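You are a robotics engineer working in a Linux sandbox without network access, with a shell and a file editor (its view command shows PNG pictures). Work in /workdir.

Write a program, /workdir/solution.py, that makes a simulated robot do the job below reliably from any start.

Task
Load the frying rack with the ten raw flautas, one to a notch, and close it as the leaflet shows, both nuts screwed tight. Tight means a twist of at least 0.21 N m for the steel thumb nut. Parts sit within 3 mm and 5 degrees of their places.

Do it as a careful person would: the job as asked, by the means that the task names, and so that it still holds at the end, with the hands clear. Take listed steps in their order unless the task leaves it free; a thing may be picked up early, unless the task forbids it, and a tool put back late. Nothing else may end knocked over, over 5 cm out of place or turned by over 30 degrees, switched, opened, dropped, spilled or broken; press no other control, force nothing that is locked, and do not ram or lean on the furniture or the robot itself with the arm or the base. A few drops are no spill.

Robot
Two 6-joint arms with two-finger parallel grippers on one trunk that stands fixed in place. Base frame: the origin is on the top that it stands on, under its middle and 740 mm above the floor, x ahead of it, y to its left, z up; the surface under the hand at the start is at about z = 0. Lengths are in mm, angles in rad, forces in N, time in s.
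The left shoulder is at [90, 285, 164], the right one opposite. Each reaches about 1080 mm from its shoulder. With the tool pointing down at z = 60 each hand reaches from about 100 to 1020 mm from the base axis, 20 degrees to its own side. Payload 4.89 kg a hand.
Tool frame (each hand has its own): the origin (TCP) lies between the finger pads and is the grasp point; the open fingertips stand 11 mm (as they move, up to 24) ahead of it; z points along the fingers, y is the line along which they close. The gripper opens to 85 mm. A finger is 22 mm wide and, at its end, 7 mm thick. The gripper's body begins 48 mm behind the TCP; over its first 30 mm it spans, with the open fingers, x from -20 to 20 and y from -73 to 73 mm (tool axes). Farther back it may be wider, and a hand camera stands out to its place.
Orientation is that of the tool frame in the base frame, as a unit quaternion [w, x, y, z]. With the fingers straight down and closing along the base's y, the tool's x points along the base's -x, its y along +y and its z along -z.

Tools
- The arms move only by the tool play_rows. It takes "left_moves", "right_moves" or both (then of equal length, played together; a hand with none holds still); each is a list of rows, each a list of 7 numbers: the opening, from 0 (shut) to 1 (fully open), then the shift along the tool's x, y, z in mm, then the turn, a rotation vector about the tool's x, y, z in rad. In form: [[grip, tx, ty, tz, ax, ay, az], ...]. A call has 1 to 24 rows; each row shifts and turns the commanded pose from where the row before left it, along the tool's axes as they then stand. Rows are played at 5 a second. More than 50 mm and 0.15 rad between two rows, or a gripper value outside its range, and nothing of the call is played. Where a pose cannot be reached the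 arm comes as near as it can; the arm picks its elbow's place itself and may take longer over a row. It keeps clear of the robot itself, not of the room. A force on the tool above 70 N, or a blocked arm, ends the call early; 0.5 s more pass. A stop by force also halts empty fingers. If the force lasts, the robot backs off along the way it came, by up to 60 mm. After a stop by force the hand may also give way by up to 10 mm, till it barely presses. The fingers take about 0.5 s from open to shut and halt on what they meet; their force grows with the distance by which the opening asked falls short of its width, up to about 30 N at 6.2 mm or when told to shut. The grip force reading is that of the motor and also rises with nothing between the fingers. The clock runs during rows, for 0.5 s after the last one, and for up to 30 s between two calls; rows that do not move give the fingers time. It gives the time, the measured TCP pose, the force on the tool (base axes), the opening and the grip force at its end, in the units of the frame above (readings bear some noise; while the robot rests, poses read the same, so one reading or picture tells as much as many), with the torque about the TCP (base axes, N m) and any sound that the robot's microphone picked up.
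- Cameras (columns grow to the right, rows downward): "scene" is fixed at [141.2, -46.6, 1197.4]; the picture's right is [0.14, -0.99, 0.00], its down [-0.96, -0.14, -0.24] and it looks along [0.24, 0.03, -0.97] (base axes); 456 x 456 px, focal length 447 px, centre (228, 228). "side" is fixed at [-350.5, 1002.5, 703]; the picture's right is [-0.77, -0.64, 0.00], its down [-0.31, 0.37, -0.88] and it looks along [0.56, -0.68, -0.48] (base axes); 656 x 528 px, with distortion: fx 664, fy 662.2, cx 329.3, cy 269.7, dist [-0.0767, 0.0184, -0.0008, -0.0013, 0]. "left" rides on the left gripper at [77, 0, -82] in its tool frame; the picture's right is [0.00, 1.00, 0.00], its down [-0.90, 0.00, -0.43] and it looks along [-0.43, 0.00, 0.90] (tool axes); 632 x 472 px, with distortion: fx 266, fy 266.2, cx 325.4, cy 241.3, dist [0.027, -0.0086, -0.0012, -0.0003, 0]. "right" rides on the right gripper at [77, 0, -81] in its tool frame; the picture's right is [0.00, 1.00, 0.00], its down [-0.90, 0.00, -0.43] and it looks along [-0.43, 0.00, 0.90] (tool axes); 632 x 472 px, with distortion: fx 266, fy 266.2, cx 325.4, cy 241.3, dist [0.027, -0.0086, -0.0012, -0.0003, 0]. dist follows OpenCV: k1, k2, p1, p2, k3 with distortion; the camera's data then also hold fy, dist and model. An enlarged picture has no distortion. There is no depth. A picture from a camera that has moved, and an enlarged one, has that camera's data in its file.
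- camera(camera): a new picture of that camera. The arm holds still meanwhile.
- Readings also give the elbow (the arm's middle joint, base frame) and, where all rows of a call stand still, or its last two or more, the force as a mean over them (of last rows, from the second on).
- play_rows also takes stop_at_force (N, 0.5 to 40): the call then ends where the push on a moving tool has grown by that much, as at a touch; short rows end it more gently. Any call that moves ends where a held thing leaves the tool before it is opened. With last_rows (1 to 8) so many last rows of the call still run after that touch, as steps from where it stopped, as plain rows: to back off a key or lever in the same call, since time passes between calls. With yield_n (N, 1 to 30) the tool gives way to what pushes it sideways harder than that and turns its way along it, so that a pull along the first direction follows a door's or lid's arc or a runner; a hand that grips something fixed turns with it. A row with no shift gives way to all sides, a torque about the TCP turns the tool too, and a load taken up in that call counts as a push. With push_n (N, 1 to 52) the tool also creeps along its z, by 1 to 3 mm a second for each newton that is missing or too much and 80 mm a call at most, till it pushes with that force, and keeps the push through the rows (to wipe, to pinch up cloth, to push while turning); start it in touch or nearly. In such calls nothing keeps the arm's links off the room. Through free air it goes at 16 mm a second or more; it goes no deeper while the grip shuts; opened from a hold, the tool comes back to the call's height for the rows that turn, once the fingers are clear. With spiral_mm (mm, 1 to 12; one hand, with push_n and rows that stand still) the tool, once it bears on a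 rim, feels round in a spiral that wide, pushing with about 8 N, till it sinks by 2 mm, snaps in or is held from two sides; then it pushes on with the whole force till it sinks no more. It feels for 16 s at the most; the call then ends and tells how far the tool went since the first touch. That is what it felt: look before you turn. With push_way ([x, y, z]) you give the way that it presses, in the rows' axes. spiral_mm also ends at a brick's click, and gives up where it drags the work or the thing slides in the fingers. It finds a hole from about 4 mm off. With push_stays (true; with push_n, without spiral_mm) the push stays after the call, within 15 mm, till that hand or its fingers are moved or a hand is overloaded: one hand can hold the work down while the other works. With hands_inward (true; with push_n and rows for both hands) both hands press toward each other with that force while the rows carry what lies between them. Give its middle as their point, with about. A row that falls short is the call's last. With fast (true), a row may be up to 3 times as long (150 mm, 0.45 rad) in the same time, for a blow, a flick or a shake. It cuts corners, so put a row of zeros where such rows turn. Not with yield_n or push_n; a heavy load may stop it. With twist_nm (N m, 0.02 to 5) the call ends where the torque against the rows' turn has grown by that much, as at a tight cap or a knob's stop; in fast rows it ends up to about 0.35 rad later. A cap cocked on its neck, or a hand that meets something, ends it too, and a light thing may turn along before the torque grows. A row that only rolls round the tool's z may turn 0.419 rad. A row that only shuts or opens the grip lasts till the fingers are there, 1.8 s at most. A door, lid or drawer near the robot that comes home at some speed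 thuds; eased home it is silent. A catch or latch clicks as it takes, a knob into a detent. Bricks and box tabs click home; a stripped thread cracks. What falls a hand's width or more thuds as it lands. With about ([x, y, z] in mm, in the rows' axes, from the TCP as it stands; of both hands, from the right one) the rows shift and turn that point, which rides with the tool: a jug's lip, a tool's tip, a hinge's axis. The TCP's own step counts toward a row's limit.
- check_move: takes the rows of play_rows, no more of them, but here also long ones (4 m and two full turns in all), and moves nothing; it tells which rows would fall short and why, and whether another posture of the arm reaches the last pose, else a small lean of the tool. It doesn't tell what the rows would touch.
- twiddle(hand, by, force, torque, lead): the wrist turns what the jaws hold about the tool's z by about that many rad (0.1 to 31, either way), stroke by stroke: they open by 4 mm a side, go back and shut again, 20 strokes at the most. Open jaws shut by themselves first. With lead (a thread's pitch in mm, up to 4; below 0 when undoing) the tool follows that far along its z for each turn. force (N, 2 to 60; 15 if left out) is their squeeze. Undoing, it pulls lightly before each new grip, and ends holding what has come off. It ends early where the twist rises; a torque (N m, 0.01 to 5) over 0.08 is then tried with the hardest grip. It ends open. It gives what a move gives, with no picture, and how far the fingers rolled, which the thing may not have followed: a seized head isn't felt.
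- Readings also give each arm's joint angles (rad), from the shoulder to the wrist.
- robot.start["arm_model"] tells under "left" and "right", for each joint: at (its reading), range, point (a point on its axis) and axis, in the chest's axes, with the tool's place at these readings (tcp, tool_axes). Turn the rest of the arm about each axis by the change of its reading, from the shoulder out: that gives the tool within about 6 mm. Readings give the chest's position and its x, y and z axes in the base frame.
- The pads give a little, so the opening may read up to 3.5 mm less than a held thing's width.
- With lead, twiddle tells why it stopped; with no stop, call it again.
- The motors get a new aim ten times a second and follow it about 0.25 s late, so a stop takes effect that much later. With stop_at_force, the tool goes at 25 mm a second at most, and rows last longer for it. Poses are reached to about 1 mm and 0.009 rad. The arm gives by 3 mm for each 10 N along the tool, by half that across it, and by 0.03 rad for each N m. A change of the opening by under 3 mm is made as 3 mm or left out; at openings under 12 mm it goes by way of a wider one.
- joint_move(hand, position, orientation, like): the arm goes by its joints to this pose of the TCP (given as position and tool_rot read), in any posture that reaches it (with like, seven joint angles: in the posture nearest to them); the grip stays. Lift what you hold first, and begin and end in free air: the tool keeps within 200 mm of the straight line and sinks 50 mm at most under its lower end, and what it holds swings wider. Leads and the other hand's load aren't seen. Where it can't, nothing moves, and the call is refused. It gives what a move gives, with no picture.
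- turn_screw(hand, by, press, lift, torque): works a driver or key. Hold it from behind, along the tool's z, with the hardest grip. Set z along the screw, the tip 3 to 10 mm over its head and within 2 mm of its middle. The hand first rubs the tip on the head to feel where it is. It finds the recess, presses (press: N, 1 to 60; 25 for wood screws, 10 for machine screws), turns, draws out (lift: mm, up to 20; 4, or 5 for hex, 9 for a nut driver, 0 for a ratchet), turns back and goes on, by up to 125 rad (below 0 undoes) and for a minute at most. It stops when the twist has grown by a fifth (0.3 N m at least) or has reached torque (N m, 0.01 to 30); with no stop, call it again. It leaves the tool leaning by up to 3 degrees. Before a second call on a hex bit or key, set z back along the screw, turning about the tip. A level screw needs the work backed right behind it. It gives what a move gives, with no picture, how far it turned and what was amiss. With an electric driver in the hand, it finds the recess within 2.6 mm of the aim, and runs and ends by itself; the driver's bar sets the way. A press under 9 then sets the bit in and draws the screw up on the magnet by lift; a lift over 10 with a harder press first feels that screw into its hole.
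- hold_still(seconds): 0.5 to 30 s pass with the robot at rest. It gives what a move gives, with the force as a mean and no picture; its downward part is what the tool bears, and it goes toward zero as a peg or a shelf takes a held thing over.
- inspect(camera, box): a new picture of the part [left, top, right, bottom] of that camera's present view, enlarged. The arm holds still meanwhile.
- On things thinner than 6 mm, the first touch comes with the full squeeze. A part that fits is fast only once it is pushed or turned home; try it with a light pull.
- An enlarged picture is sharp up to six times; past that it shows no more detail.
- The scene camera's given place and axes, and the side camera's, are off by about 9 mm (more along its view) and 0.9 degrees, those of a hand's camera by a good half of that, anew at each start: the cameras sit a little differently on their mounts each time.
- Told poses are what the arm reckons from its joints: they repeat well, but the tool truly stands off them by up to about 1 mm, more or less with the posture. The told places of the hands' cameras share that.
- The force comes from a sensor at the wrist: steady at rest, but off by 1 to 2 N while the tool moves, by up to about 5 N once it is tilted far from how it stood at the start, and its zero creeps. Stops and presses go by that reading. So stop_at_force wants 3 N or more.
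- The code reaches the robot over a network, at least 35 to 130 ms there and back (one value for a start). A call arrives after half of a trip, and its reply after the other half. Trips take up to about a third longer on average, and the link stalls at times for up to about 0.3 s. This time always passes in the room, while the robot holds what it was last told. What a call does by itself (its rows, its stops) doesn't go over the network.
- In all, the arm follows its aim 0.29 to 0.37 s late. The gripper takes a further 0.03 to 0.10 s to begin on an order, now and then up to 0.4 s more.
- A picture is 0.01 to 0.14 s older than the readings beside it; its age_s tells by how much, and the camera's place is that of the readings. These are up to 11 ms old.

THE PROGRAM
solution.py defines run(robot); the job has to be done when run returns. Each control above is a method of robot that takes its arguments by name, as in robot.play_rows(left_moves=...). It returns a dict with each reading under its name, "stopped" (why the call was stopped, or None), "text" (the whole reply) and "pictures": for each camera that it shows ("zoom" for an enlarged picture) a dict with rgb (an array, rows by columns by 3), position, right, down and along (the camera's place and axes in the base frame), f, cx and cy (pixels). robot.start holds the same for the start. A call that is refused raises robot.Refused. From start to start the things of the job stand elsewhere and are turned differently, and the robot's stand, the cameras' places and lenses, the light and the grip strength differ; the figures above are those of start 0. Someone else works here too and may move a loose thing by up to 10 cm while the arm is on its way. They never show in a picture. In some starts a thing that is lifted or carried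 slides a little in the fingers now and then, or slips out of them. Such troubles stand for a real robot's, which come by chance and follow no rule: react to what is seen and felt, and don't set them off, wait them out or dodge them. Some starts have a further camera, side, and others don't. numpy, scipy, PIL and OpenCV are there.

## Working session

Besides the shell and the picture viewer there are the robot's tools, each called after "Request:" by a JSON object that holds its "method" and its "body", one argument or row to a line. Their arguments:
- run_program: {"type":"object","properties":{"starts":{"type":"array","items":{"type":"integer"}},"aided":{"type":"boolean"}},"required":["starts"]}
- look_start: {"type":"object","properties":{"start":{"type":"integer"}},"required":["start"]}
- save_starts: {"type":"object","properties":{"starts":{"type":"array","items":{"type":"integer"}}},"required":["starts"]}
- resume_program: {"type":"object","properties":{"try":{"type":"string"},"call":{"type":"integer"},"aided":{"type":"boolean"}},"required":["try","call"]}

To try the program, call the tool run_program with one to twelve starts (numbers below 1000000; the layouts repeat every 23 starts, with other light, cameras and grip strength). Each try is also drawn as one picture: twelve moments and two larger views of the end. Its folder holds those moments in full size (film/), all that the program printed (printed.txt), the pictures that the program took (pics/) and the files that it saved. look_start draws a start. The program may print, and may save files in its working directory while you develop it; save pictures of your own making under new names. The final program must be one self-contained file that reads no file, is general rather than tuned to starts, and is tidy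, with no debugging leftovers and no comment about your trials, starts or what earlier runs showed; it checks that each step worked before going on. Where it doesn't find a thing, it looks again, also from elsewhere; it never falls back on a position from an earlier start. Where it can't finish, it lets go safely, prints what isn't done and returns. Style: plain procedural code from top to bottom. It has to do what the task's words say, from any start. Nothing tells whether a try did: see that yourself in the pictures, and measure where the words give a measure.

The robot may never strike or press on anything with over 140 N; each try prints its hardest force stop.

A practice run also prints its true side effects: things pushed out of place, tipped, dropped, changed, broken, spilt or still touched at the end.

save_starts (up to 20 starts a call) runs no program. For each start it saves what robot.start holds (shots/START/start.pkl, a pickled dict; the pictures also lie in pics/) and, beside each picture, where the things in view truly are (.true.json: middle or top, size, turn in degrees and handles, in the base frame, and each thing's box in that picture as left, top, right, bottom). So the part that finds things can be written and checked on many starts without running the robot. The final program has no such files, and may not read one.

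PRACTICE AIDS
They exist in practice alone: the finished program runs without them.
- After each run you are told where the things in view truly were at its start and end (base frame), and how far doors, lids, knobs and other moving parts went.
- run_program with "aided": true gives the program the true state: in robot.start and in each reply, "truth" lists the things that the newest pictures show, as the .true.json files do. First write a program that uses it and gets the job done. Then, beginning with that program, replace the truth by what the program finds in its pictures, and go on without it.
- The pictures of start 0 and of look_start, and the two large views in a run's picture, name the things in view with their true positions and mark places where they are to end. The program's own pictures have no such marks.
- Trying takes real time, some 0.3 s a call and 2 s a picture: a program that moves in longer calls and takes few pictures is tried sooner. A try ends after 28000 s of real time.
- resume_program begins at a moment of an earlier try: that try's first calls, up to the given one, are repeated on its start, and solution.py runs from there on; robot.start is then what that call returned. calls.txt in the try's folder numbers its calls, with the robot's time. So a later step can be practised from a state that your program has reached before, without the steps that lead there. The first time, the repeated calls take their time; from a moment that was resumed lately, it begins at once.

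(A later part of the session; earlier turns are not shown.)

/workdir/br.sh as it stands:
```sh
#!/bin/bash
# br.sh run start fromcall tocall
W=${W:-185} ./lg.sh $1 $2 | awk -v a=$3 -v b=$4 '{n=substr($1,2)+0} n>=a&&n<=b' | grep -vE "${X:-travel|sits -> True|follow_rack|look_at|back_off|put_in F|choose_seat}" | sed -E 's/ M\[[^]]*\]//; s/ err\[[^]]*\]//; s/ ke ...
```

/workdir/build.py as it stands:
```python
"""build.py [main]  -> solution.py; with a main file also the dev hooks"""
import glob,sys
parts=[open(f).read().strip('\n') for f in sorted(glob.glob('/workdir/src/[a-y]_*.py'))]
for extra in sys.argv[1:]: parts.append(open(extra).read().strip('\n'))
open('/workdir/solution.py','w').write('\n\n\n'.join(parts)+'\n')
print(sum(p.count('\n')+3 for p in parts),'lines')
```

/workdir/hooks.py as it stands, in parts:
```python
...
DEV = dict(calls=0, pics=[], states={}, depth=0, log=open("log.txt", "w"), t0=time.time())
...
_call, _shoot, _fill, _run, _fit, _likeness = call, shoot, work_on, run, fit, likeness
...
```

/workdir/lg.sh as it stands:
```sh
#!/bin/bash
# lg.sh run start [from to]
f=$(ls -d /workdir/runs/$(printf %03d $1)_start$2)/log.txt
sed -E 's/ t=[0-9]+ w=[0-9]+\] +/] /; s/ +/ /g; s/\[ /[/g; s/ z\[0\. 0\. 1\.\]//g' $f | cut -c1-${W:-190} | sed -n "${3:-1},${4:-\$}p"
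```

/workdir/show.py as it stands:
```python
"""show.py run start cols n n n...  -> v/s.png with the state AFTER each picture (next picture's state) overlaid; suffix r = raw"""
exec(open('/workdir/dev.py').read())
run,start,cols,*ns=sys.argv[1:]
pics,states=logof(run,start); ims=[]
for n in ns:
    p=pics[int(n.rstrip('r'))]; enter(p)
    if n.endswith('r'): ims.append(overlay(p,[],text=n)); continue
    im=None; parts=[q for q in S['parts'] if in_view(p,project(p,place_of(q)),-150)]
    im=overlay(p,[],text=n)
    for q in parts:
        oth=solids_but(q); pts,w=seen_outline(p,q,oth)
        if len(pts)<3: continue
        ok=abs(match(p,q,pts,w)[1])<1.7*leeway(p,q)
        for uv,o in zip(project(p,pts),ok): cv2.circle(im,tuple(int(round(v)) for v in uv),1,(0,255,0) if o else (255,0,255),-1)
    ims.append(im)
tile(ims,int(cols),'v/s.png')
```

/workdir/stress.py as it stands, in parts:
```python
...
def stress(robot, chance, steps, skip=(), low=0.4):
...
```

Request:
{"method": "resume_program", "body": {
  "try": "028_start166",
  "call": 672
}}

```text
start 166: the program ran to its end; ended at 1114 s after 55 calls; force stops 0; side effects: none; picture: runs/031_start166/film.png
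truly, at the start (base frame, mm): rack base middle [383.0, 65.0, 59.0], turned -87.0 degrees; raw flauta middle [285.0, 482.0, 20.0], turned -89.0 degrees; raw flauta middle [286.0, 435.0, 20.0], turned -89.0 degrees; raw flauta middle [287.0, 388.0, 20.0], turned -89.0 degrees; raw flauta middle [288.0, 341.0, 20.0], turned -89.0 degrees; raw flauta middle [289.0, 294.0, 20.0], turned -89.0 degrees; dark spacer middle [197.0, 20.0, 15.0], turned -170.0 degrees; dark spacer middle [224.0, -38.0, 15.0], turned 131.0 degrees; raw flauta middle [435.0, 485.0, 20.0], turned -89.0 degrees; raw flauta middle [436.0, 438.0, 20.0], turned -89.0 degrees; raw flauta middle [437.0, 391.0, 20.0], turned -89.0 degrees; raw flauta middle [438.0, 344.0, 20.0], turned -89.0 degrees; raw flauta middle [439.0, 297.0, 20.0], turned -89.0 degrees; dark spacer middle [180.0, -209.0, 15.0], turned -46.0 degrees; dark spacer middle [239.0, -223.0, 23.0], turned -55.0 degrees; notched tier middle [315.0, -245.0, 31.0], turned -90.0 degrees
truly, at the end (base frame, mm): rack base middle [383.0, 65.0, 59.0], turned -87.0 degrees; raw flauta middle [384.0, 25.0, 26.0], turned -87.0 degrees; raw flauta middle [386.0, -16.0, 26.0], turned -87.0 degrees; raw flauta middle [379.0, 146.0, 26.0], turned -87.0 degrees; raw flauta middle [381.0, 105.0, 26.0], turned -87.0 degrees; raw flauta middle [383.0, 63.0, 26.0], turned -87.0 degrees; dark spacer middle [376.0, 187.0, 67.0], turned 178.0 degrees; raw flauta middle [388.0, -16.0, 64.0], turned -87.0 degrees; raw flauta middle [378.0, 146.0, 64.0], turned -87.0 degrees; raw flauta middle [381.0, 106.0, 64.0], turned -87.0 degrees; raw flauta middle [382.0, 65.0, 64.0], turned -87.0 degrees; raw flauta middle [385.0, 25.0, 64.0], turned -87.0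 degrees; dark spacer middle [377.0, 186.0, 29.0], turned -18.0 degrees; notched tier middle [382.0, 65.0, 55.0], turned -87.0 degrees; cover grid middle [383.0, 65.0, 86.0], turned -87.0 degrees; rack handle middle [384.0, 66.0, 132.0], turned -87.0 degrees
```

```bash
cd /workdir; X="sits -> True|follow_rack|look_at|put_in F|END" ./br.sh 31 166 600 800 | cut -c1-175 | head -70
```

```text
[672] ==== FILL handle [0. 0. 89.5]
[675] travel -> T[532.4 -221.3 347.4] yaw0.40 lean[-0.1 0.23]
[676] candidates -> handle 8: [479. -245. 19.]0.88 [479. -219. 16.]0.59 [479. -219. 16.]0.59 [479. -270. 18.]0.48 [479. -270. 18.]0.48 [511. -245. 21.]0.45 [492. -237. 19.]0.3
[679] travel -> T[544.3 -279.8 248. ] yaw-0.50 lean[0.15 0.28]
[680] note handle[479.1 -245.1 18.5] yaw-89.8 z[-1. -0. -0.05] L0.88 -> True ['handle[479.3 -245.1 21.5] yaw-89.8 z[-1. -0. -0.07] L0.78', 'handle[479.3 -245.3 21.5] yaw-89.8 
[681] set_opening -> 40 None at [544.1 -280. 248.8] F[0.3 0.2 1.1] w40.0 g0.0
[682] choose_grip -> right [handle[478.9 -245.1 18.7] yaw-89.8 z[-1. -0. -0.05] L0.77, T[403.3 -245.4 36.2] yaw1.57 lean[0. -0.], 18]
[684] travel -> T[403.3 -245.4 166.2] yaw1.57 lean[0. -0.]
[685] refit -> True [pic2] handle[479.5 -244. 20.2] yaw-89.9 z[-1. -0. -0.05] L0.68
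[686] feel -> False at [403. -243.7 82.9] F[0.9 0.4 0.2] w40.0 g0.2
[687] refit -> True [pic2, pic3] handle[479.5 -243.9 20.5] yaw-89.9 z[-1. -0. -0.05] L0.64
[689] feel -> False at [403.5 -243.9 34.2] F[0.5 0.7 0.2] w40.0 g0.0
[690] set_opening -> 0 None at [403.4 -243.9 34.3] F[0.3 0.5 -0.2] w18.0 g28.3
[691] choose_seat -> None
[691] set_down
[692] look_in_hand -> True pic4 [0.04 -75.64 13.81] rot[-1. 999. 43.]
[696] travel -> T[350. -245.5 146.6] yaw0.00 lean[1.46 0. ]
[697] feel -> False at [350.1 -245.4 92.2] F[0.8 -1.9 0.2] w17.7 g27.6
[698] feel -> True at [350. -245.6 86.7] F[0.9 -2.3 0.3] w17.7 g27.4
[699] set_opening -> 34 None at [350. -245.7 86.3] F[1.1 -2.2 3.6] w34.1 g0.1
[700] ==== FILL handle [0. 0. 89.5]
[701] set_opening -> 40 None at [349.8 -315.3 93.7] F[1.1 -1.8 3.3] w40.0 g0.1
[702] choose_grip -> right [handle[349.9 -240.1 7.8] yaw-179.8 L0.64, T[350. -240.1 97.5] yaw0.00 lean[-0. 0.], 18]
[704] travel -> T[350.1 -240.1 227.5] yaw0.00 lean[-0. 0.]
[705] refit -> True [pic5] handle[349. -241. 7.6] yaw-179.9 L0.83
[706] feel -> False at [348.3 -241.5 141.8] F[0.2 0.6 0.5] w40.0 g0.2
[707] refit -> True [pic5, pic6] handle[348.9 -241.1 7.2] yaw-179.9 L0.80
[709] feel -> False at [347.7 -241.7 92.3] F[0.2 0.5 -0.1] w40.0 g0.0
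[710] set_opening -> 0 None at [347.6 -241.6 92.5] F[-0.5 1. 0.2] w17.7 g27.8
[712] choose_seat -> [F[0. 0. 89.5], 0]
[714] travel -> T[383.1 64.4 242.8] yaw1.62 lean[0. 0.]
[715] look_in_hand -> True pic7 [-0.72 0.3 84.28] rot[0. -4. -1000.]
[716] feel -> False at [382.1 65.1 210.7] F[0.3 0.7 -3.5] w17.7 g27.8
[717] look_in_hand -> True pic8 [-0.73 0.08 84.33] rot[1. -1. -1000.]
[719] feel -> True at [383.1 64.8 201.4] F[0.4 0.5 -3.6] w17.7 g28.1
[720] rub False at [383.1 64.7 199.4] F[0.5 0.6 -3.5] w17.7 g27.9 [0.02 -0.23 -0.5 ]
[721] feel -> False at [383.1 64.7 199.4] F[0.5 0.5 -3.7] w17.7 g28.0
[722] feel -> False at [383.1 64.9 196.2] F[0.2 0.8 -3.5] w17.7 g27.7
[723] feel -> False at [383.4 65.1 178.1] F[0.5 0.5 -3.3] w17.7 g27.4
[724] feel -> True at [383.6 65.1 174.3] F[0.6 0.7 -2.9] w17.7 g27.5
[724] slide_down -> height -0.2
[725] set_opening -> 34 None at [383.6 65.1 174.3] F[0.6 0.6 -0.2] w34.1 g0.1
```

```bash
cd /workdir; cp -r src src_old5; cat > /tmp/mC.py <<'E'
def main(robot):
    DEV["limit"] = 850
    stress(robot, dict(flauta=0, spacer=0.1, nut=1, tier=1, grid=1, handle=1), 99, ("flauta",), 0.4); _run(robot)
E
python3 build.py hooks.py stress.py /tmp/mC.py
```

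```text
1887 lines
```

Request:
{"method": "run_program", "body": {
  "starts": [173,175,177,190]
}}

```text
start 173: the program ran to its end; ended at 1273 s after 850 calls; force stops 0; side effects: none; picture: runs/032_start173/film.png
truly, at the start (base frame, mm): rack base middle [330.0, 131.0, 59.0], turned 161.0 degrees; raw flauta middle [291.0, 476.0, 20.0], turned -90.0 degrees; raw flauta middle [291.0, 429.0, 20.0], turned -90.0 degrees; raw flauta middle [291.0, 382.0, 20.0], turned -90.0 degrees; raw flauta middle [292.0, 335.0, 20.0], turned -90.0 degrees; raw flauta middle [292.0, 288.0, 20.0], turned -90.0 degrees; dark spacer middle [232.0, -45.0, 15.0], turned -121.0 degrees; dark spacer middle [319.0, -66.0, 15.0], turned 13.0 degrees; raw flauta middle [441.0, 478.0, 20.0], turned -90.0 degrees; raw flauta middle [441.0, 431.0, 20.0], turned -90.0 degrees; raw flauta middle [441.0, 384.0, 20.0], turned -90.0 degrees; raw flauta middle [442.0, 337.0, 20.0], turned -90.0 degrees; raw flauta middle [442.0, 290.0, 20.0], turned -90.0 degrees; dark spacer middle [165.0, -338.0, 15.0], turned -156.0 degrees; dark spacer middle [209.0, -235.0, 23.0], turned -43.0 degrees; notched tier middle [306.0, -255.0, 31.0], turned -89.0 degrees
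truly, at the end (base frame, mm): rack base middle [330.0, 131.0, 59.0], turned 161.0 degrees; raw flauta middle [291.0, 476.0, 20.0], turned -90.0 degrees; raw flauta middle [291.0, 429.0, 20.0], turned -90.0 degrees; raw flauta middle [291.0, 382.0, 20.0], turned -90.0 degrees; raw flauta middle [292.0, 335.0, 20.0], turned -90.0 degrees; raw flauta middle [292.0, 288.0, 20.0], turned -90.0 degrees; dark spacer middle [446.0, 91.0, 29.0], turned -117.0 degrees; dark spacer middle [215.0, 171.0, 67.0], turned 31.0 degrees; raw flauta middle [441.0, 478.0, 20.0], turned -90.0 degrees; raw flauta middle [441.0, 431.0, 20.0], turned -90.0 degrees; raw flauta middle [441.0, 384.0, 20.0], turned -90.0 degrees; raw flauta middle [442.0, 337.0, 20.0], turned -90.0 degrees; raw flauta middle [442.0, 290.0, 20.0], turned -90.0 degrees; dark spacer middle [446.0, 92.0, 67.0], turned -145.0 degrees; dark spacer middle [216.0, 171.0, 29.0], turned -15.0 degrees; notched tier middle [330.0, 132.0, 55.0], turned 161.0 degrees
Trying again: the tier left the fingers
Trying again: the grid left the fingers
Trying again: the handle left the fingers
Trying again: the fingers had no room round a handle
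Trying again: the fingers had no room round a handle
Trying again: the nut left the fingers
Trying again: check_move was refused: the rows must be a list of 1 to 24 entries
Trying again: the fingers had no room round a nut
Trying again: check_move was refused: the rows must be a list of 1 to 24 entries
Trying again: play_rows was refused: row 23 steps farther than a row can; nothing moved
Trying again: play_rows was refused: row 22 steps farther than a row can; nothing moved
Trying again: play_rows was refused: row 3 steps farther than a row can; nothing moved
ions)
    ~~~~~^^^^^^^^^^^
  File "solution.py", line 439, in move
    if play(route(stations, 30.0 if S["held"] else 44.0)):
       ~~~~^^^^^^^^^^^^^^^^^^^^^^^^^^^^^^^^^^^^^^^^^^^^^^
  File "solution.py", line 1828, in play
    r = _play(frames, **k)
  File "solution.py", line 423, in play
    reply = call("play_rows", **{S["hand"] + "_moves": rows_for(batch)}, **options)
  File "solution.py", line 1791, in call
    if DEV["calls"] > DEV.get("limit", 1600): raise RuntimeError("call limit")
                                              ^^^^^^^^^^^^^^^^^^^^^^^^^^^^^^^^
RuntimeError: call limit

start 175: the program ran to its end; ended at 1595 s after 646 calls; force stops 0; side effects: none; picture: runs/032_start175/film.png
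truly, at the start (base frame, mm): rack base middle [372.0, 153.0, 59.0], turned 4.0 degrees; raw flauta middle [272.0, 468.0, 20.0], turned -88.0 degrees; raw flauta middle [273.0, 421.0, 20.0], turned -88.0 degrees; raw flauta middle [275.0, 374.0, 20.0], turned -88.0 degrees; raw flauta middle [277.0, 327.0, 20.0], turned -88.0 degrees; raw flauta middle [278.0, 280.0, 20.0], turned -88.0 degrees; dark spacer middle [225.0, -62.0, 10.0], turned 5.0 degrees; dark spacer middle [280.0, 20.0, 15.0], turned 106.0 degrees; raw flauta middle [422.0, 473.0, 20.0], turned -88.0 degrees; raw flauta middle [423.0, 426.0, 20.0], turned -88.0 degrees; raw flauta middle [425.0, 379.0, 20.0], turned -88.0 degrees; raw flauta middle [427.0, 332.0, 20.0], turned -88.0 degrees; raw flauta middle [428.0, 285.0, 20.0], turned -88.0 degrees; dark spacer middle [143.0, -231.0, 15.0], turned -164.0 degrees; dark spacer middle [167.0, -310.0, 15.0], turned 39.0 degrees; notched tier middle [315.0, -245.0, 31.0], turned -90.0 degrees
truly, at the end (base frame, mm): rack base middle [372.0, 153.0, 59.0], turned 4.0 degrees; raw flauta middle [272.0, 468.0, 20.0], turned -88.0 degrees; raw flauta middle [273.0, 421.0, 20.0], turned -88.0 degrees; raw flauta middle [275.0, 374.0, 20.0], turned -88.0 degrees; raw flauta middle [277.0, 327.0, 20.0], turned -88.0 degrees; raw flauta middle [278.0, 280.0, 20.0], turned -88.0 degrees; dark spacer middle [225.0, -62.0, 10.0], turned 5.0 degrees; dark spacer middle [250.0, 143.0, 29.0], turned 128.0 degrees; raw flauta middle [422.0, 473.0, 20.0], turned -88.0 degrees; raw flauta middle [423.0, 426.0, 20.0], turned -88.0 degrees; raw flauta middle [425.0, 379.0, 20.0], turned -88.0 degrees; raw flauta middle [427.0, 332.0, 20.0], turned -88.0 degrees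; raw flauta middle [428.0, 285.0, 20.0], turned -88.0 degrees; dark spacer middle [277.0, -75.0, 11.0], turned -68.0 degrees; dark spacer middle [494.0, 162.0, 29.0], turned 10.0 degrees; notched tier middle [381.0, 128.0, 70.0], turned -176.0 degrees
Trying again: the arm can't get where it was sent
Trying again: the spacer left the fingers
Trying again: the spacer isn't where it was
Trying again: the tier left the fingers
Stopped, as no tier is to be found. Not yet in place: tier, spacer, spacer, grid, handle, nut, nut.

start 177: the program ran to its end; ended at 1246 s after 850 calls; force stops 0; side effects: none; picture: runs/032_start177/film.png
truly, at the start (base frame, mm): rack base middle [383.0, -25.0, 59.0], turned -95.0 degrees; raw flauta middle [284.0, 373.0, 20.0], turned -88.0 degrees; raw flauta middle [285.0, 326.0, 20.0], turned -88.0 degrees; raw flauta middle [286.0, 279.0, 20.0], turned -88.0 degrees; raw flauta middle [287.0, 232.0, 20.0], turned -88.0 degrees; raw flauta middle [289.0, 185.0, 20.0], turned -88.0 degrees; dark spacer middle [252.0, -82.0, 15.0], turned -58.0 degrees; dark spacer middle [216.0, -154.0, 15.0], turned -50.0 degrees; raw flauta middle [434.0, 377.0, 20.0], turned -88.0 degrees; raw flauta middle [435.0, 330.0, 20.0], turned -88.0 degrees; raw flauta middle [436.0, 283.0, 20.0], turned -88.0 degrees; raw flauta middle [437.0, 236.0, 20.0], turned -88.0 degrees; raw flauta middle [439.0, 189.0, 20.0], turned -88.0 degrees; dark spacer middle [148.0, -375.0, 15.0], turned -13.0 degrees; dark spacer middle [220.0, -359.0, 23.0], turned -150.0 degrees; notched tier middle [315.0, -345.0, 31.0], turned -90.0 degrees
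truly, at the end (base frame, mm): rack base middle [383.0, -25.0, 59.0], turned -95.0 degrees; raw flauta middle [284.0, 373.0, 20.0], turned -88.0 degrees; raw flauta middle [285.0, 326.0, 20.0], turned -88.0 degrees; raw flauta middle [286.0, 279.0, 20.0], turned -88.0 degrees; raw flauta middle [287.0, 232.0, 20.0], turned -88.0 degrees; raw flauta middle [289.0, 185.0, 20.0], turned -88.0 degrees; dark spacer middle [393.0, 97.0, 29.0], turned -62.0 degrees; dark spacer middle [373.0, -147.0, 29.0], turned -49.0 degrees; raw flauta middle [434.0, 377.0, 20.0], turned -88.0 degrees; raw flauta middle [435.0, 330.0, 20.0], turned -88.0 degrees; raw flauta middle [436.0, 283.0, 20.0], turned -88.0 degrees; raw flauta middle [437.0, 236.0, 20.0], turned -88.0 degrees; raw flauta middle [439.0, 189.0, 20.0], turned -88.0 degrees; dark spacer middle [393.0, 97.0, 67.0], turned 32.0 degrees; dark spacer middle [372.0, -147.0, 67.0], turned -134.0 degrees; notched tier middle [383.0, -25.0, 55.0], turned 85.0 degrees
Trying again: the spacer left the fingers
Trying again: the tier left the fingers
Trying again: the arm can't get where it was sent
Trying again: the grid left the fingers
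Trying again: the handle left the fingers
Trying again: the handle isn't where it was
Trying again: the nut left the fingers
Trying again: the fingers missed the nut
Trying again: the arm can't get where it was sent
Trying again: the arm can't get where it was sent
Trying again: the nut isn't where it was
72, in wrapper
    r = inner(*a, **k)
  File "solution.py", line 478, in travel
    elif passes(*way, goal):
         ~~~~~~^^^^^^^^^^^^
  File "solution.py", line 457, in passes
    "fall short" in key for key in call("check_move", **{S["hand"] + "_moves": rows_for(frames)}))
                                   ~~~~^^^^^^^^^^^^^^^^^^^^^^^^^^^^^^^^^^^^^^^^^^^^^^^^^^^^^^^^^^
  File "solution.py", line 1791, in call
    if DEV["calls"] > DEV.get("limit", 1600): raise RuntimeError("call limit")
                                              ^^^^^^^^^^^^^^^^^^^^^^^^^^^^^^^^
RuntimeError: call limit

start 190: the program ran to its end; ended at 1187 s after 771 calls; force stops 0; side effects: none; picture: runs/032_start190/film.png
truly, at the start (base frame, mm): rack base middle [314.0, 107.0, 59.0], turned -29.0 degrees; raw flauta middle [288.0, 473.0, 20.0], turned -91.0 degrees; raw flauta middle [287.0, 426.0, 20.0], turned -91.0 degrees; raw flauta middle [286.0, 379.0, 20.0], turned -91.0 degrees; raw flauta middle [285.0, 332.0, 20.0], turned -91.0 degrees; raw flauta middle [285.0, 285.0, 20.0], turned -91.0 degrees; dark spacer middle [386.0, -77.0, 15.0], turned -60.0 degrees; dark spacer middle [190.0, -61.0, 15.0], turned -69.0 degrees; raw flauta middle [438.0, 470.0, 20.0], turned -91.0 degrees; raw flauta middle [437.0, 423.0, 20.0], turned -91.0 degrees; raw flauta middle [436.0, 376.0, 20.0], turned -91.0 degrees; raw flauta middle [435.0, 329.0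, 20.0], turned -91.0 degrees; raw flauta middle [435.0, 282.0, 20.0], turned -91.0 degrees; dark spacer middle [190.0, -219.0, 15.0], turned -61.0 degrees; dark spacer middle [94.0, -311.0, 15.0], turned -136.0 degrees; notched tier middle [315.0, -245.0, 31.0], turned -90.0 degrees
truly, at the end (base frame, mm): rack base middle [314.0, 107.0, 59.0], turned -29.0 degrees; raw flauta middle [288.0, 473.0, 20.0], turned -91.0 degrees; raw flauta middle [287.0, 426.0, 20.0], turned -91.0 degrees; raw flauta middle [286.0, 379.0, 20.0], turned -91.0 degrees; raw flauta middle [285.0, 332.0, 20.0], turned -91.0 degrees; raw flauta middle [285.0, 285.0, 20.0], turned -91.0 degrees; dark spacer middle [421.0, 47.0, 29.0], turned -89.0 degrees; dark spacer middle [207.0, 166.0, 29.0], turned -49.0 degrees; raw flauta middle [438.0, 470.0, 20.0], turned -91.0 degrees; raw flauta middle [437.0, 423.0, 20.0], turned -91.0 degrees; raw flauta middle [436.0, 376.0, 20.0], turned -91.0 degrees; raw flauta middle [435.0, 329.0, 20.0], turned -91.0 degrees; raw flauta middle [435.0, 282.0, 20.0], turned -91.0 degrees; dark spacer middle [207.0, 167.0, 67.0], turned -112.0 degrees; dark spacer middle [421.0, 47.0, 67.0], turned -150.0 degrees; notched tier middle [314.0, 106.0, 55.0], turned -29.0 degrees
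Trying again: the tier left the fingers
Trying again: the tier left the fingers
Trying again: the spacer isn't where it was
Trying again: the arm can't get where it was sent
Trying again: the grid left the fingers
Trying again: the grid left the fingers
Trying again: the handle left the fingers
Trying again: the nut left the fingers
Trying again: the nut left the fingers
Trying again: the arm can't get where it was sent
Trying again: the nut left the fingers
The rack is loaded and closed, and both nuts are tight.
```

```bash
cd /workdir; for s in 173 175 177 190; do echo == $s; ./lg.sh 32 $s | grep -E "DROP|raised|Trace|Error|STOP|drag|set_down$" | cut -c1-170; tail -3 runs/032_start$s/printed.txt; done
```

```text
== 173
[160] DROP tier[321.1 -11.5 142.1] yaw22.0 z[0. -0. 1.] L0.76 share 0.62
[163] put_in raised Setback the tier left the fingers
[275] DROP grid[358.4 15.8 141.6] yaw139.3 L0.58 share 0.69
[278] put_in raised Setback the grid left the fingers
[329] DROP handle[372.6 26.9 142.1] yaw11.2 L0.78 share 0.71
[332] put_in raised Setback the handle left the fingers
[342] drag handle[379.8 -11.4 10. ] yaw-5.5 z[-0.1 -0.99 -0.05] L0.73
[361] drag handle[379.7 -12.9 10.3] yaw-5.5 z[-0.1 -0.99 -0.05] L0.68
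[390] set_down
[441] set_down
[463] DROP nut[215.8 164.2 156.8] yaw-1.9 z[0.01 -0. 1. ] L0.88 share 0.95
[466] put_in raised Setback the nut left the fingers
[578] look_at raised Setback check_move was refused: the rows must be a list of 1 to 24 entries
[625] drag nut[238.3 121.4 15.7] yaw139.0 z[-0.32 -0.93 -0.19] L0.53
[793] look_at raised Setback check_move was refused: the rows must be a list of 1 to 24 entries
[807] travel raised Setback play_rows was refused: row 23 steps farther than a row can; nothing moved
[807] look_at raised Setback play_rows was refused: row 23 steps farther than a row can; nothing moved
[816] travel raised Setback play_rows was refused: row 22 steps farther than a row can; nothing moved
[816] look_at raised Setback play_rows was refused: row 22 steps farther than a row can; nothing moved
[822] travel raised Setback play_rows was refused: row 3 steps farther than a row can; nothing moved
[822] look_at raised Setback play_rows was refused: row 3 steps farther than a row can; nothing moved
[851] travel raised RuntimeError call limit
[851] look_at raised RuntimeError call limit
[851] Traceback (most recent call last):
 if DEV["calls"] > DEV.get("limit", 1600): raise RuntimeError("call limit")
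RuntimeError: call limit
                                              ^^^^^^^^^^^^^^^^^^^^^^^^^^^^^^^^
RuntimeError: call limit

== 175
[187] feel raised Setback the arm can't get where it was sent
[202] STOP stopped in row 11 (right hand): the held thing left the tool; the commanded pose is now the measured one [342.9 -22.3 193.2] [-0.7 0.7 -0.3]
[202] travel raised Setback the spacer left the fingers
[202] put_in raised Setback the spacer left the fingers
[270] DROP tier[367.7 127.8 141.7] yaw9.6 z[0. -0. 1.] L0.66 share 0.92
[273] put_in raised Setback the tier left the fingers
Trying again: the spacer isn't where it was
Trying again: the tier left the fingers
Stopped, as no tier is to be found. Not yet in place: tier, spacer, spacer, grid, handle, nut, nut.
== 177
[117] DROP spacer[251.2 -81.8 59.6] yaw45.4 L0.85 low
[168] DROP tier[314.6 -344.8 65.6] yaw89.8 z[-0. -0.01 1. ] L0.71 low
[314] DROP grid[419.3 -345.2 64.7] yaw90.1 z[0.01 0. 1. ] L0.61 low
[429] DROP handle[493. -345.2 52.6] yaw90.2 z[-0. -0. 1.] L0.72 low
[469] set_down
[516] DROP nut[210.3 -410.8 55.9] yaw0.0 L0.68 low
[595] feel raised Setback the arm can't get where it was sent
[613] set_down
[635] set_down
[851] travel raised RuntimeError call limit
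[851] look_at raised RuntimeError call limit
[851] Traceback (most recent call last):
 if DEV["calls"] > DEV.get("limit", 1600): raise RuntimeError("call limit")
RuntimeError: call limit
                                              ^^^^^^^^^^^^^^^^^^^^^^^^^^^^^^^^
RuntimeError: call limit

== 190
[181] DROP tier[314.3 -244.9 64.9] yaw89.8 z[0. -0. 1.] L0.77 low
[208] STOP stopped in row 24 (right hand): the held thing left the tool; the commanded pose is now the measured one [313.7 61. 177.7] [0.2 0.1 0.4]
[208] travel raised Setback the tier left the fingers
[208] put_in raised Setback the tier left the fingers
[364] DROP grid[395.4 -153.2 142.9] yaw105.7 z[0. -0. 1.] L0.65 share 0.26
[367] put_in raised Setback the grid left the fingers
[428] STOP stopped in row 4 (right hand): the held thing left the tool; the commanded pose is now the measured one [372.7 -154.8 90.8] [0.4 1.2 -0.4]
[485] DROP handle[410.3 -81.1 141.5] yaw34.9 L0.80 share 0.46
[488] put_in raised Setback the handle left the fingers
[533] set_down
[555] DROP nut[266.7 -270.6 157.1] yaw18.9 z[-0. -0. 1.] L0.86 share 0.35
[558] put_in raised Setback the nut left the fingers
[579] STOP stopped in row 6 (right hand): the held thing left the tool; the commanded pose is now the measured one [266.4 -270.9 153.8] [0. 0.5 -1. ]
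[601] set_down
[646] set_down
[675] set_down
[699] DROP nut[388.6 -211.6 157. ] yaw-28.5 z[-0. -0. 1.] L0.83 share 0.53
[702] put_in raised Setback the nut left the fingers
[735] set_down
Trying again: the arm can't get where it was sent
Trying again: the nut left the fingers
The rack is loaded and closed, and both nuts are tight.
```

```bash
cd /workdir; X="sits -> True|follow_rack|put_in F|END|travel" ./br.sh 32 173 460 700 | cut -c1-200 | head -110
```

```text
[461] choose_seat -> [F[-122. 0. 108.5], 0]
[463] DROP nut[215.8 164.2 156.8] yaw-1.9 z[0.01 -0. 1. ] L0.88 share 0.95
[464] set_opening -> 35 None at [216.3 164.1 177.5] F[-0.1 -0.6 -0.3] w35.3 g0.0
[465] set_opening -> 0.0 None at [216.3 164.1 177.5] F[0.1 -0.4 -0.3] w0.0 g16.1
[466] put_in raised Setback the nut left the fingers
[466] back_off
[466] forget nut[215.8 164.1 156.7] yaw-1.9 z[0.01 -0. 1. ] L0.88
[468] ==== FILL nut [-122. 0. 108.5]
[472] look_at -> pic79 [215.84 164.11 0. ]
[472] candidates -> nut 0: [235. 80. 13.]0.42 [227. 292. 14.]0.41 [228. 302. 14.]0.28
[472] look_at -> None [235.41 79.44 14.83]
[472] look_at -> None [235.41 79.44 14.83]
[472] look_at -> None [235.41 79.44 14.83]
[472] candidates -> nut 70: [230. 79. 13.]0.33 [70. 325. 15.]0.30 [228. 301. 15.]0.27
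[478] look_at -> pic80 [90. 49.11 0. ]
[478] candidates -> nut 0: [101. 72. 14.]0.38 [11. 176. 14.]0.37 [227. 72. 13.]0.36 [47. -11. 14.]0.29 [47. -11. 14.]0.28 [219. 86. 14.]0.26
[482] look_at -> None [11.06 169.4 14.56]
[485] look_at -> None [11.06 169.4 14.56]
[488] look_at -> None [11.06 169.4 14.56]
[492] look_at -> pic81 [107.53 72. 15.04]
[493] look_at -> None [107.53 72. 15.04]
[498] look_at -> pic82 [107.53 72. 15.04]
[498] note nut[107.5 72. 15. ] yaw-118.9 z[-0.99 0.01 0.12] L0.51 -> False ['nut[99.5 70. -2.7] yaw-95.8 z[-1. -0. 0.02] L0.37', 'nut[99.8 70.9 8. ] yaw105.4 z[-1. 0. 0.07] L0.14']
[498] candidates -> nut 70: [11. 176. 14.]0.37 [234. 77. 14.]0.32 [46. -11. 13.]0.29 [24. -3. 14.]0.25
[504] look_at -> pic83 [90. 279.11 0. ]
[504] candidates -> nut 0: [93. 267. 13.]0.42 [-93. 221. 13.]0.41 [241. 388. 16.]0.35 [105. 466. 15.]0.25
[508] look_at -> pic84 [-92.18 219.92 14.82]
[508] note nut[-92.2 219.9 14.8] yaw-172.9 z[-0.08 -0.99 0.09] L0.49 -> False ['nut[-91.9 220.1 15.7] yaw-18.0 z[-0.09 -0.99 0.1 ] L0.02', 'nut[-103.6 214.9 16.5] yaw26.4 z[0.01 -0.98 -
[508] candidates -> nut 70: [242. 388. 16.]0.32 [237. 333. 14.]0.26
[513] look_at -> pic85 [215.84 164.11 0. ]
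[513] candidates -> nut 0: [313. 181. 50.]0.45 [222. 143. 64.]0.42 [337. 237. 14.]0.41 [97. 176. 13.]0.39 [234. 304. 13.]0.29 [206. 283. 15.]0.29
[517] look_at -> pic86 [313.21 181.89 49.82]
[517] note nut[313.2 181.9 49.8] yaw98.7 z[0.29 0.92 0.25] L0.64 -> False ['nut[314.6 188.6 60. ] yaw2.8 z[0.31 0.93 0.18] L0.08', 'nut[312.9 181.7 48.9] yaw7.3 z[0.3 0.94 0.14] L0.09']
[521] look_at -> pic87 [217.97 146.5 64.95]
[521] note nut[218. 146.5 65. ] yaw-29.5 z[-0.32 -0.94 0.09] L0.61 -> False ['nut[216.7 147. 59.6] yaw-26.0 z[-0.34 -0.94 0.05] L0.15', 'nut[212.1 150. 64.3] yaw25.3 z[-0.22 -0.94 -0.27
[521] candidates -> nut 70: [100. 183. 15.]0.39 [340. 183. 21.]0.33 [206. 283. 14.]0.26 [314. 175. 33.]0.26
[521] look_at -> None [313.47 182.83 33.64]
[525] look_at -> pic88 [313.47 182.83 33.64]
[525] note nut[313.5 182.8 33.6] yaw16.2 z[0.28 0.94 0.2 ] L0.45 -> False ['nut[316.6 175.5 36.4] yaw27.5 z[0.15 0.95 0.28] L0.11', 'nut[316.1 174.4 30.6] yaw49.7 z[0.09 0.89 0.45] L0.1
[529] look_at -> pic89 [215.84 -65.89 0. ]
[529] candidates -> nut 0: [331. 80. 25.]0.29
[529] candidates -> nut 70: [332. 82. 21.]0.31
[533] look_at -> pic90 [215.84 394.11 0. ]
[533] candidates -> nut 0: [226. 481. 14.]0.41 [238. 482. 14.]0.38 [117. 474. 14.]0.34 [148. 390. 14.]0.30 [239. 430. 16.]0.28
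[533] candidates -> nut 70: [123. 395. 13.]0.35 [236. 494. 15.]0.34 [223. 271. 15.]0.29 [236. 496. 14.]0.27 [238. 431. 15.]0.26 [238. 427. 6.]0.25
[537] look_at -> pic91 [415.94 49.11 0. ]
[537] candidates -> nut 0: [380. 149. 25.]0.33 [404. 62. 89.]0.31 [384. 153. 21.]0.30 [400. 152. 26.]0.30 [426. 133. 31.]0.29 [418. 137. 24.]0.27 [402. 137. 87.]0.25
[537] look_at -> None [377.91 146.35 24.12]
[541] look_at -> pic92 [377.91 146.35 24.12]
[541] note nut[377.9 146.4 24.1] yaw17.4 z[0.31 0.92 0.23] L0.61 -> False ['nut[373. 149.9 16.5] yaw4.6 z[0.31 0.92 0.24] L0.10', 'nut[375. 150.6 25.1] yaw46.7 z[0.32 0.64 0.7 ] L0.22']
[545] look_at -> pic93 [402.3 156.91 27.25]
[545] note nut[402.3 156.9 27.3] yaw89.2 z[-0.95 0.28 0.12] L0.52 -> False ['nut[406.6 155.7 30. ] yaw-52.8 z[-0.98 0.11 -0.18] L0.03', 'nut[406.1 157.8 20.8] yaw46.1 z[-0.98 0.07 -0.18
[545] candidates -> nut 70: [553. 44. 14.]0.42 [431. 136. 95.]0.39 [565. 43. 16.]0.32 [404. 62. 89.]0.31 [552. 51. 13.]0.30 [577. 72. 15.]0.26 [584. 96. 15.]0.26
[549] look_at -> pic94 [415.94 279.11 0. ]
[549] candidates -> nut 0: [269. 195. 26.]0.41 [424. 107. 66.]0.39 [402. 112. 65.]0.30 [358. 165. 26.]0.28 [406. 147. 22.]0.28
[549] look_at -> None [358.59 167.87 24.78]
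[553] look_at -> pic95 [358.59 167.87 24.78]
[553] note nut[358.6 167.9 24.8] yaw-49.7 z[0.31 0.9 -0.29] L0.56 -> False ['nut[359.5 170. 32.1] yaw-49.7 z[0.32 0.9 -0.29] L0.12', 'nut[360.6 173.7 28.6] yaw-11.2 z[0.3 0.95 0.04] L0.
[553] look_at -> None [270.79 195.27 25.71]
[557] look_at -> pic96 [270.79 195.27 25.71]
[557] look_at -> None [270.79 195.27 25.71]
[557] note nut[270.8 195.3 25.7] yaw-83.6 z[0.48 0.79 -0.37] L0.54 -> False ['nut[265.9 193.8 13.4] yaw-45.9 z[0.32 0.92 -0.23] L0.41', 'nut[267.5 193.5 22. ] yaw-4.2 z[0.36 0.93 0.09] 
[557] candidates -> nut 70: [289. 201. 67.]0.31 [425. 109. 62.]0.28
[561] look_at -> pic97 [424.67 107.42 63.82]
[561] note nut[424.7 107.4 63.8] yaw50.0 z[0.94 -0.32 0.13] L0.55 -> False ['nut[428.1 110.6 80.4] yaw-47.6 z[0.95 -0.24 0.19] L0.24', 'nut[425.2 110.4 70.9] yaw41.7 z[0.93 -0.3 0.2 ] L
[567] look_at -> pic98 [90. -180.89 0. ]
[567] candidates -> nut 0: [-58. -150. 14.]0.35 [111. -388. 14.]0.28 [41. -14. 14.]0.28
[567] candidates -> nut 70: [-59. -152. 12.]0.36 [13. -11. 13.]0.25
[573] look_at -> pic99 [90. 509.11 0. ]
[573] candidates -> nut 0: [166. 405. 14.]0.38 [-59. 628. 15.]0.34 [230. 585. 15.]0.30 [24. 468. 14.]0.25
[577] look_at -> pic100 [-57.91 627.77 14.92]
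[577] note nut[-57.9 627.8 14.9] yaw138.8 z[-0.93 -0. 0.38] L0.43 -> False ['nut[-57.1 624.4 16.6] yaw-146.6 z[-0.95 0.06 0.29] L0.14', 'nut[-57.5 625.3 15.2] yaw150.4 z[-0.94 -0. 0.33]
[577] candidates -> nut 70: [-58. 485. 16.]0.35 [-59. 628. 15.]0.33 [287. 576. 13.]0.25
[578] look_at raised Setback check_move was refused: the rows must be a list of 1 to 24 entries
[578] back_off
[580] ==== FILL nut [-122. 0. 108.5]
[587] look_at -> pic101 [215.84 164.11 0. ]
[587] candidates -> nut 0: [412. 127. 22.]0.51 [228. 265. 14.]0.44 [126. 178. 13.]0.44 [236. 81. 13.]0.42 [211. 81. 14.]0.41 [211. 81. 13.]0.41 [126. 163. 14.]0.40 [237. 310. 14.]0.35 [
[591] look_at -> pic102 [411.85 125.92 21.43]
[591] note nut[411.9 125.9 21.4] yaw-36.4 z[0.35 0.93 -0.14] L0.52 -> False ['nut[413.7 126.1 18. ] yaw-29.2 z[0.33 0.94 -0.09] L0.18', 'nut[413.8 133.4 22.7] yaw-36.4 z[0.39 0.92 -0.07
[591] look_at -> None [126.58 170.98 15.41]
[591] look_at -> None [126.58 170.98 15.41]
[595] look_at -> pic103 [126.58 170.98 15.41]
[595] note nut[126.6 171. 15.4] yaw89.9 z[0.01 1. 0.05] L0.47 -> False ['nut[122.3 178.2 5.1] yaw4.4 z[-0. 1. 0.03] L0.13', 'nut[124.5 172.5 17.2] yaw43.5 z[-0. 0.93 0.36] L0.17']
[595] candidates -> nut 70: [229. 266. 13.]0.46 [215. 74. 14.]0.40 [234. 130. 44.]0.37 [229. 74. 14.]0.34 [230. 255. 14.]0.33 [228. 301. 14.]0.32 [412. 130. 22.]0.28
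[599] look_at -> pic104 [222.67 74.68 16.08]
[603] look_at -> pic105 [222.67 74.68 16.08]
[607] look_at -> pic106 [222.67 74.68 16.08]
[607] note nut[222.7 74.7 16.1] yaw-92.9 z[-1. 0. 0.01] L0.52 -> False ['nut[215.8 71.1 12.3] yaw-71.4 z[-1. 0.04 -0.08] L0.14', 'nut[215.4 70.9 4.5] yaw89.6 z[-1. -0. -0.] L0.15']
[611] look_at -> pic107 [90. 49.11 0. ]
[611] candidates -> nut 0: [101. 148. 14.]0.42 [95. 188. 14.]0.37 [101. 182. 13.]0.37 [4. 45. 13.]0.29
[611] look_at -> None [107.25 147.68 15.13]
[615] look_at -> pic108 [107.25 147.68 15.13]
[615] note nut[107.3 147.7 15.1] yaw-118.4 z[-0.99 -0.01 0.12] L0.51 -> False ['nut[100.4 148.8 18.6] yaw-112.6 z[-0.99 -0. 0.1 ] L0.26', 'nut[99.6 155.4 10.7] yaw111.4 z[-0.99 -0. 0.1 
[615] candidates -> nut 70: [95. 188. 15.]0.37 [5. 46. 13.]0.32 [262. 113. 23.]0.32 [230. 121. 26.]0.30 [101. 144. 13.]0.29 [123. 174. 14.]0.29
[619] look_at -> pic109 [229.3 119.94 25.33]
[619] look_at -> None [229.3 119.94 25.33]
[623] look_at -> pic110 [229.3 119.94 25.33]
[623] note nut[229.3 119.9 25.3] yaw123.0 z[-0.32 -0.87 -0.36] L0.49 -> True ['nut[238.8 121. 17.7] yaw-4.8 z[-0.38 -0.91 -0.15] L0.47', 'nut[238.8 124.5 19.9] yaw36.9 z[-0.23 -0.89 -0.
[625] choose_grip -> left None
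[625] drag nut[238.3 121.4 15.7] yaw139.0 z[-0.32 -0.93 -0.19] L0.53
[625] forget nut[238.3 121.4 15.7] yaw139.0 z[-0.32 -0.93 -0.19] L0.53
[626] set_opening -> 0 None at [430.2 -479.9 329.3] F[-0.5 -0.6 -0.1] w0.0 g16.2
[627] set_opening -> 0 None at [429.5 479.6 329.5] F[0.9 0.4 -0.5] w0.0 g15.6
[627] back_off
[627] ==== FILL nut [-122. 0. 108.5]
[631] look_at -> pic111 [238.27 121.36 0. ]
[631] candidates -> nut 0: [321. 166. 29.]0.55 [322. 171. 23.]0.49 [219. 142. 22.]0.43 [216. 73. 13.]0.43 [311. 193. 23.]0.42 [127. 168. 14.]0.42 [312. 193. 23.]0.38 [236. 79. 14.]0.37 
[631] look_at -> None [321.14 165.72 29.19]
[635] look_at -> pic112 [321.14 165.72 29.19]
```

View /workdir/runs/032_start173/film.png

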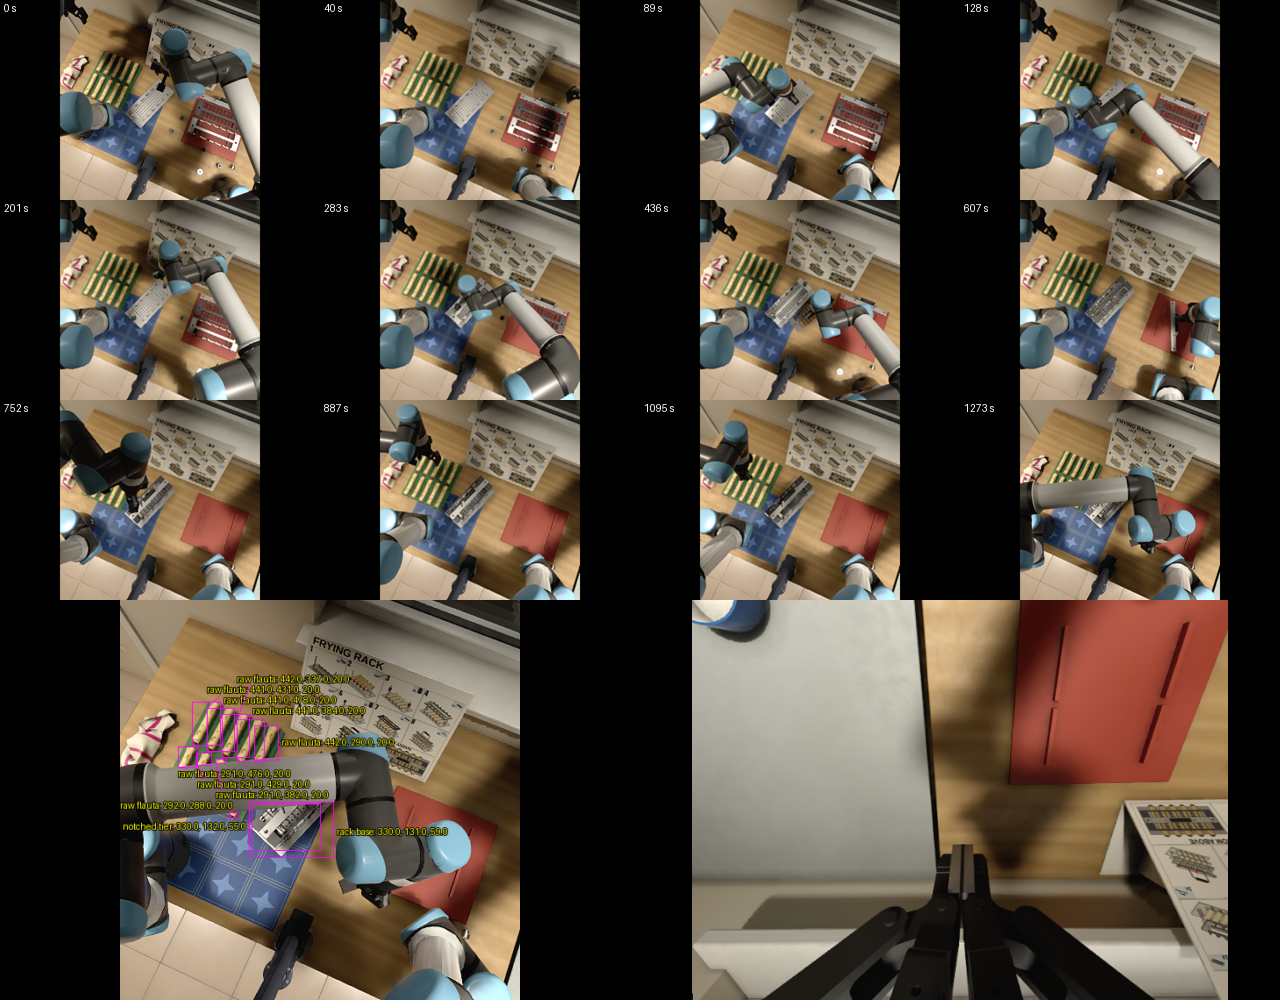

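```bash
cd /workdir; python3 show.py 32 173 3 79r 80r 83r 85r 89r 90r; ./lg.sh 32 173 | grep -E "SOUND|END nut" | tail; cat runs/032_start173/calls.txt | sed -n 462,468p | cut -c1-300; ls runs/032_start173
```

```text
[161] SOUND heard thud
[851] END nut[183.2 -404.7 12.3] yaw109.3 z[-1. -0.01 0.08] L0.60 
462 691.6 s check_move
463 694.5 s play_rows
464 695.8 s play_rows
465 697.0 s play_rows
466 697.9 s play_rows
467 698.0 s check_move
468 699.8 s play_rows
calls.txt
film
film.png
log.pkl
log.txt
pics
printed.txt
solution.py
```

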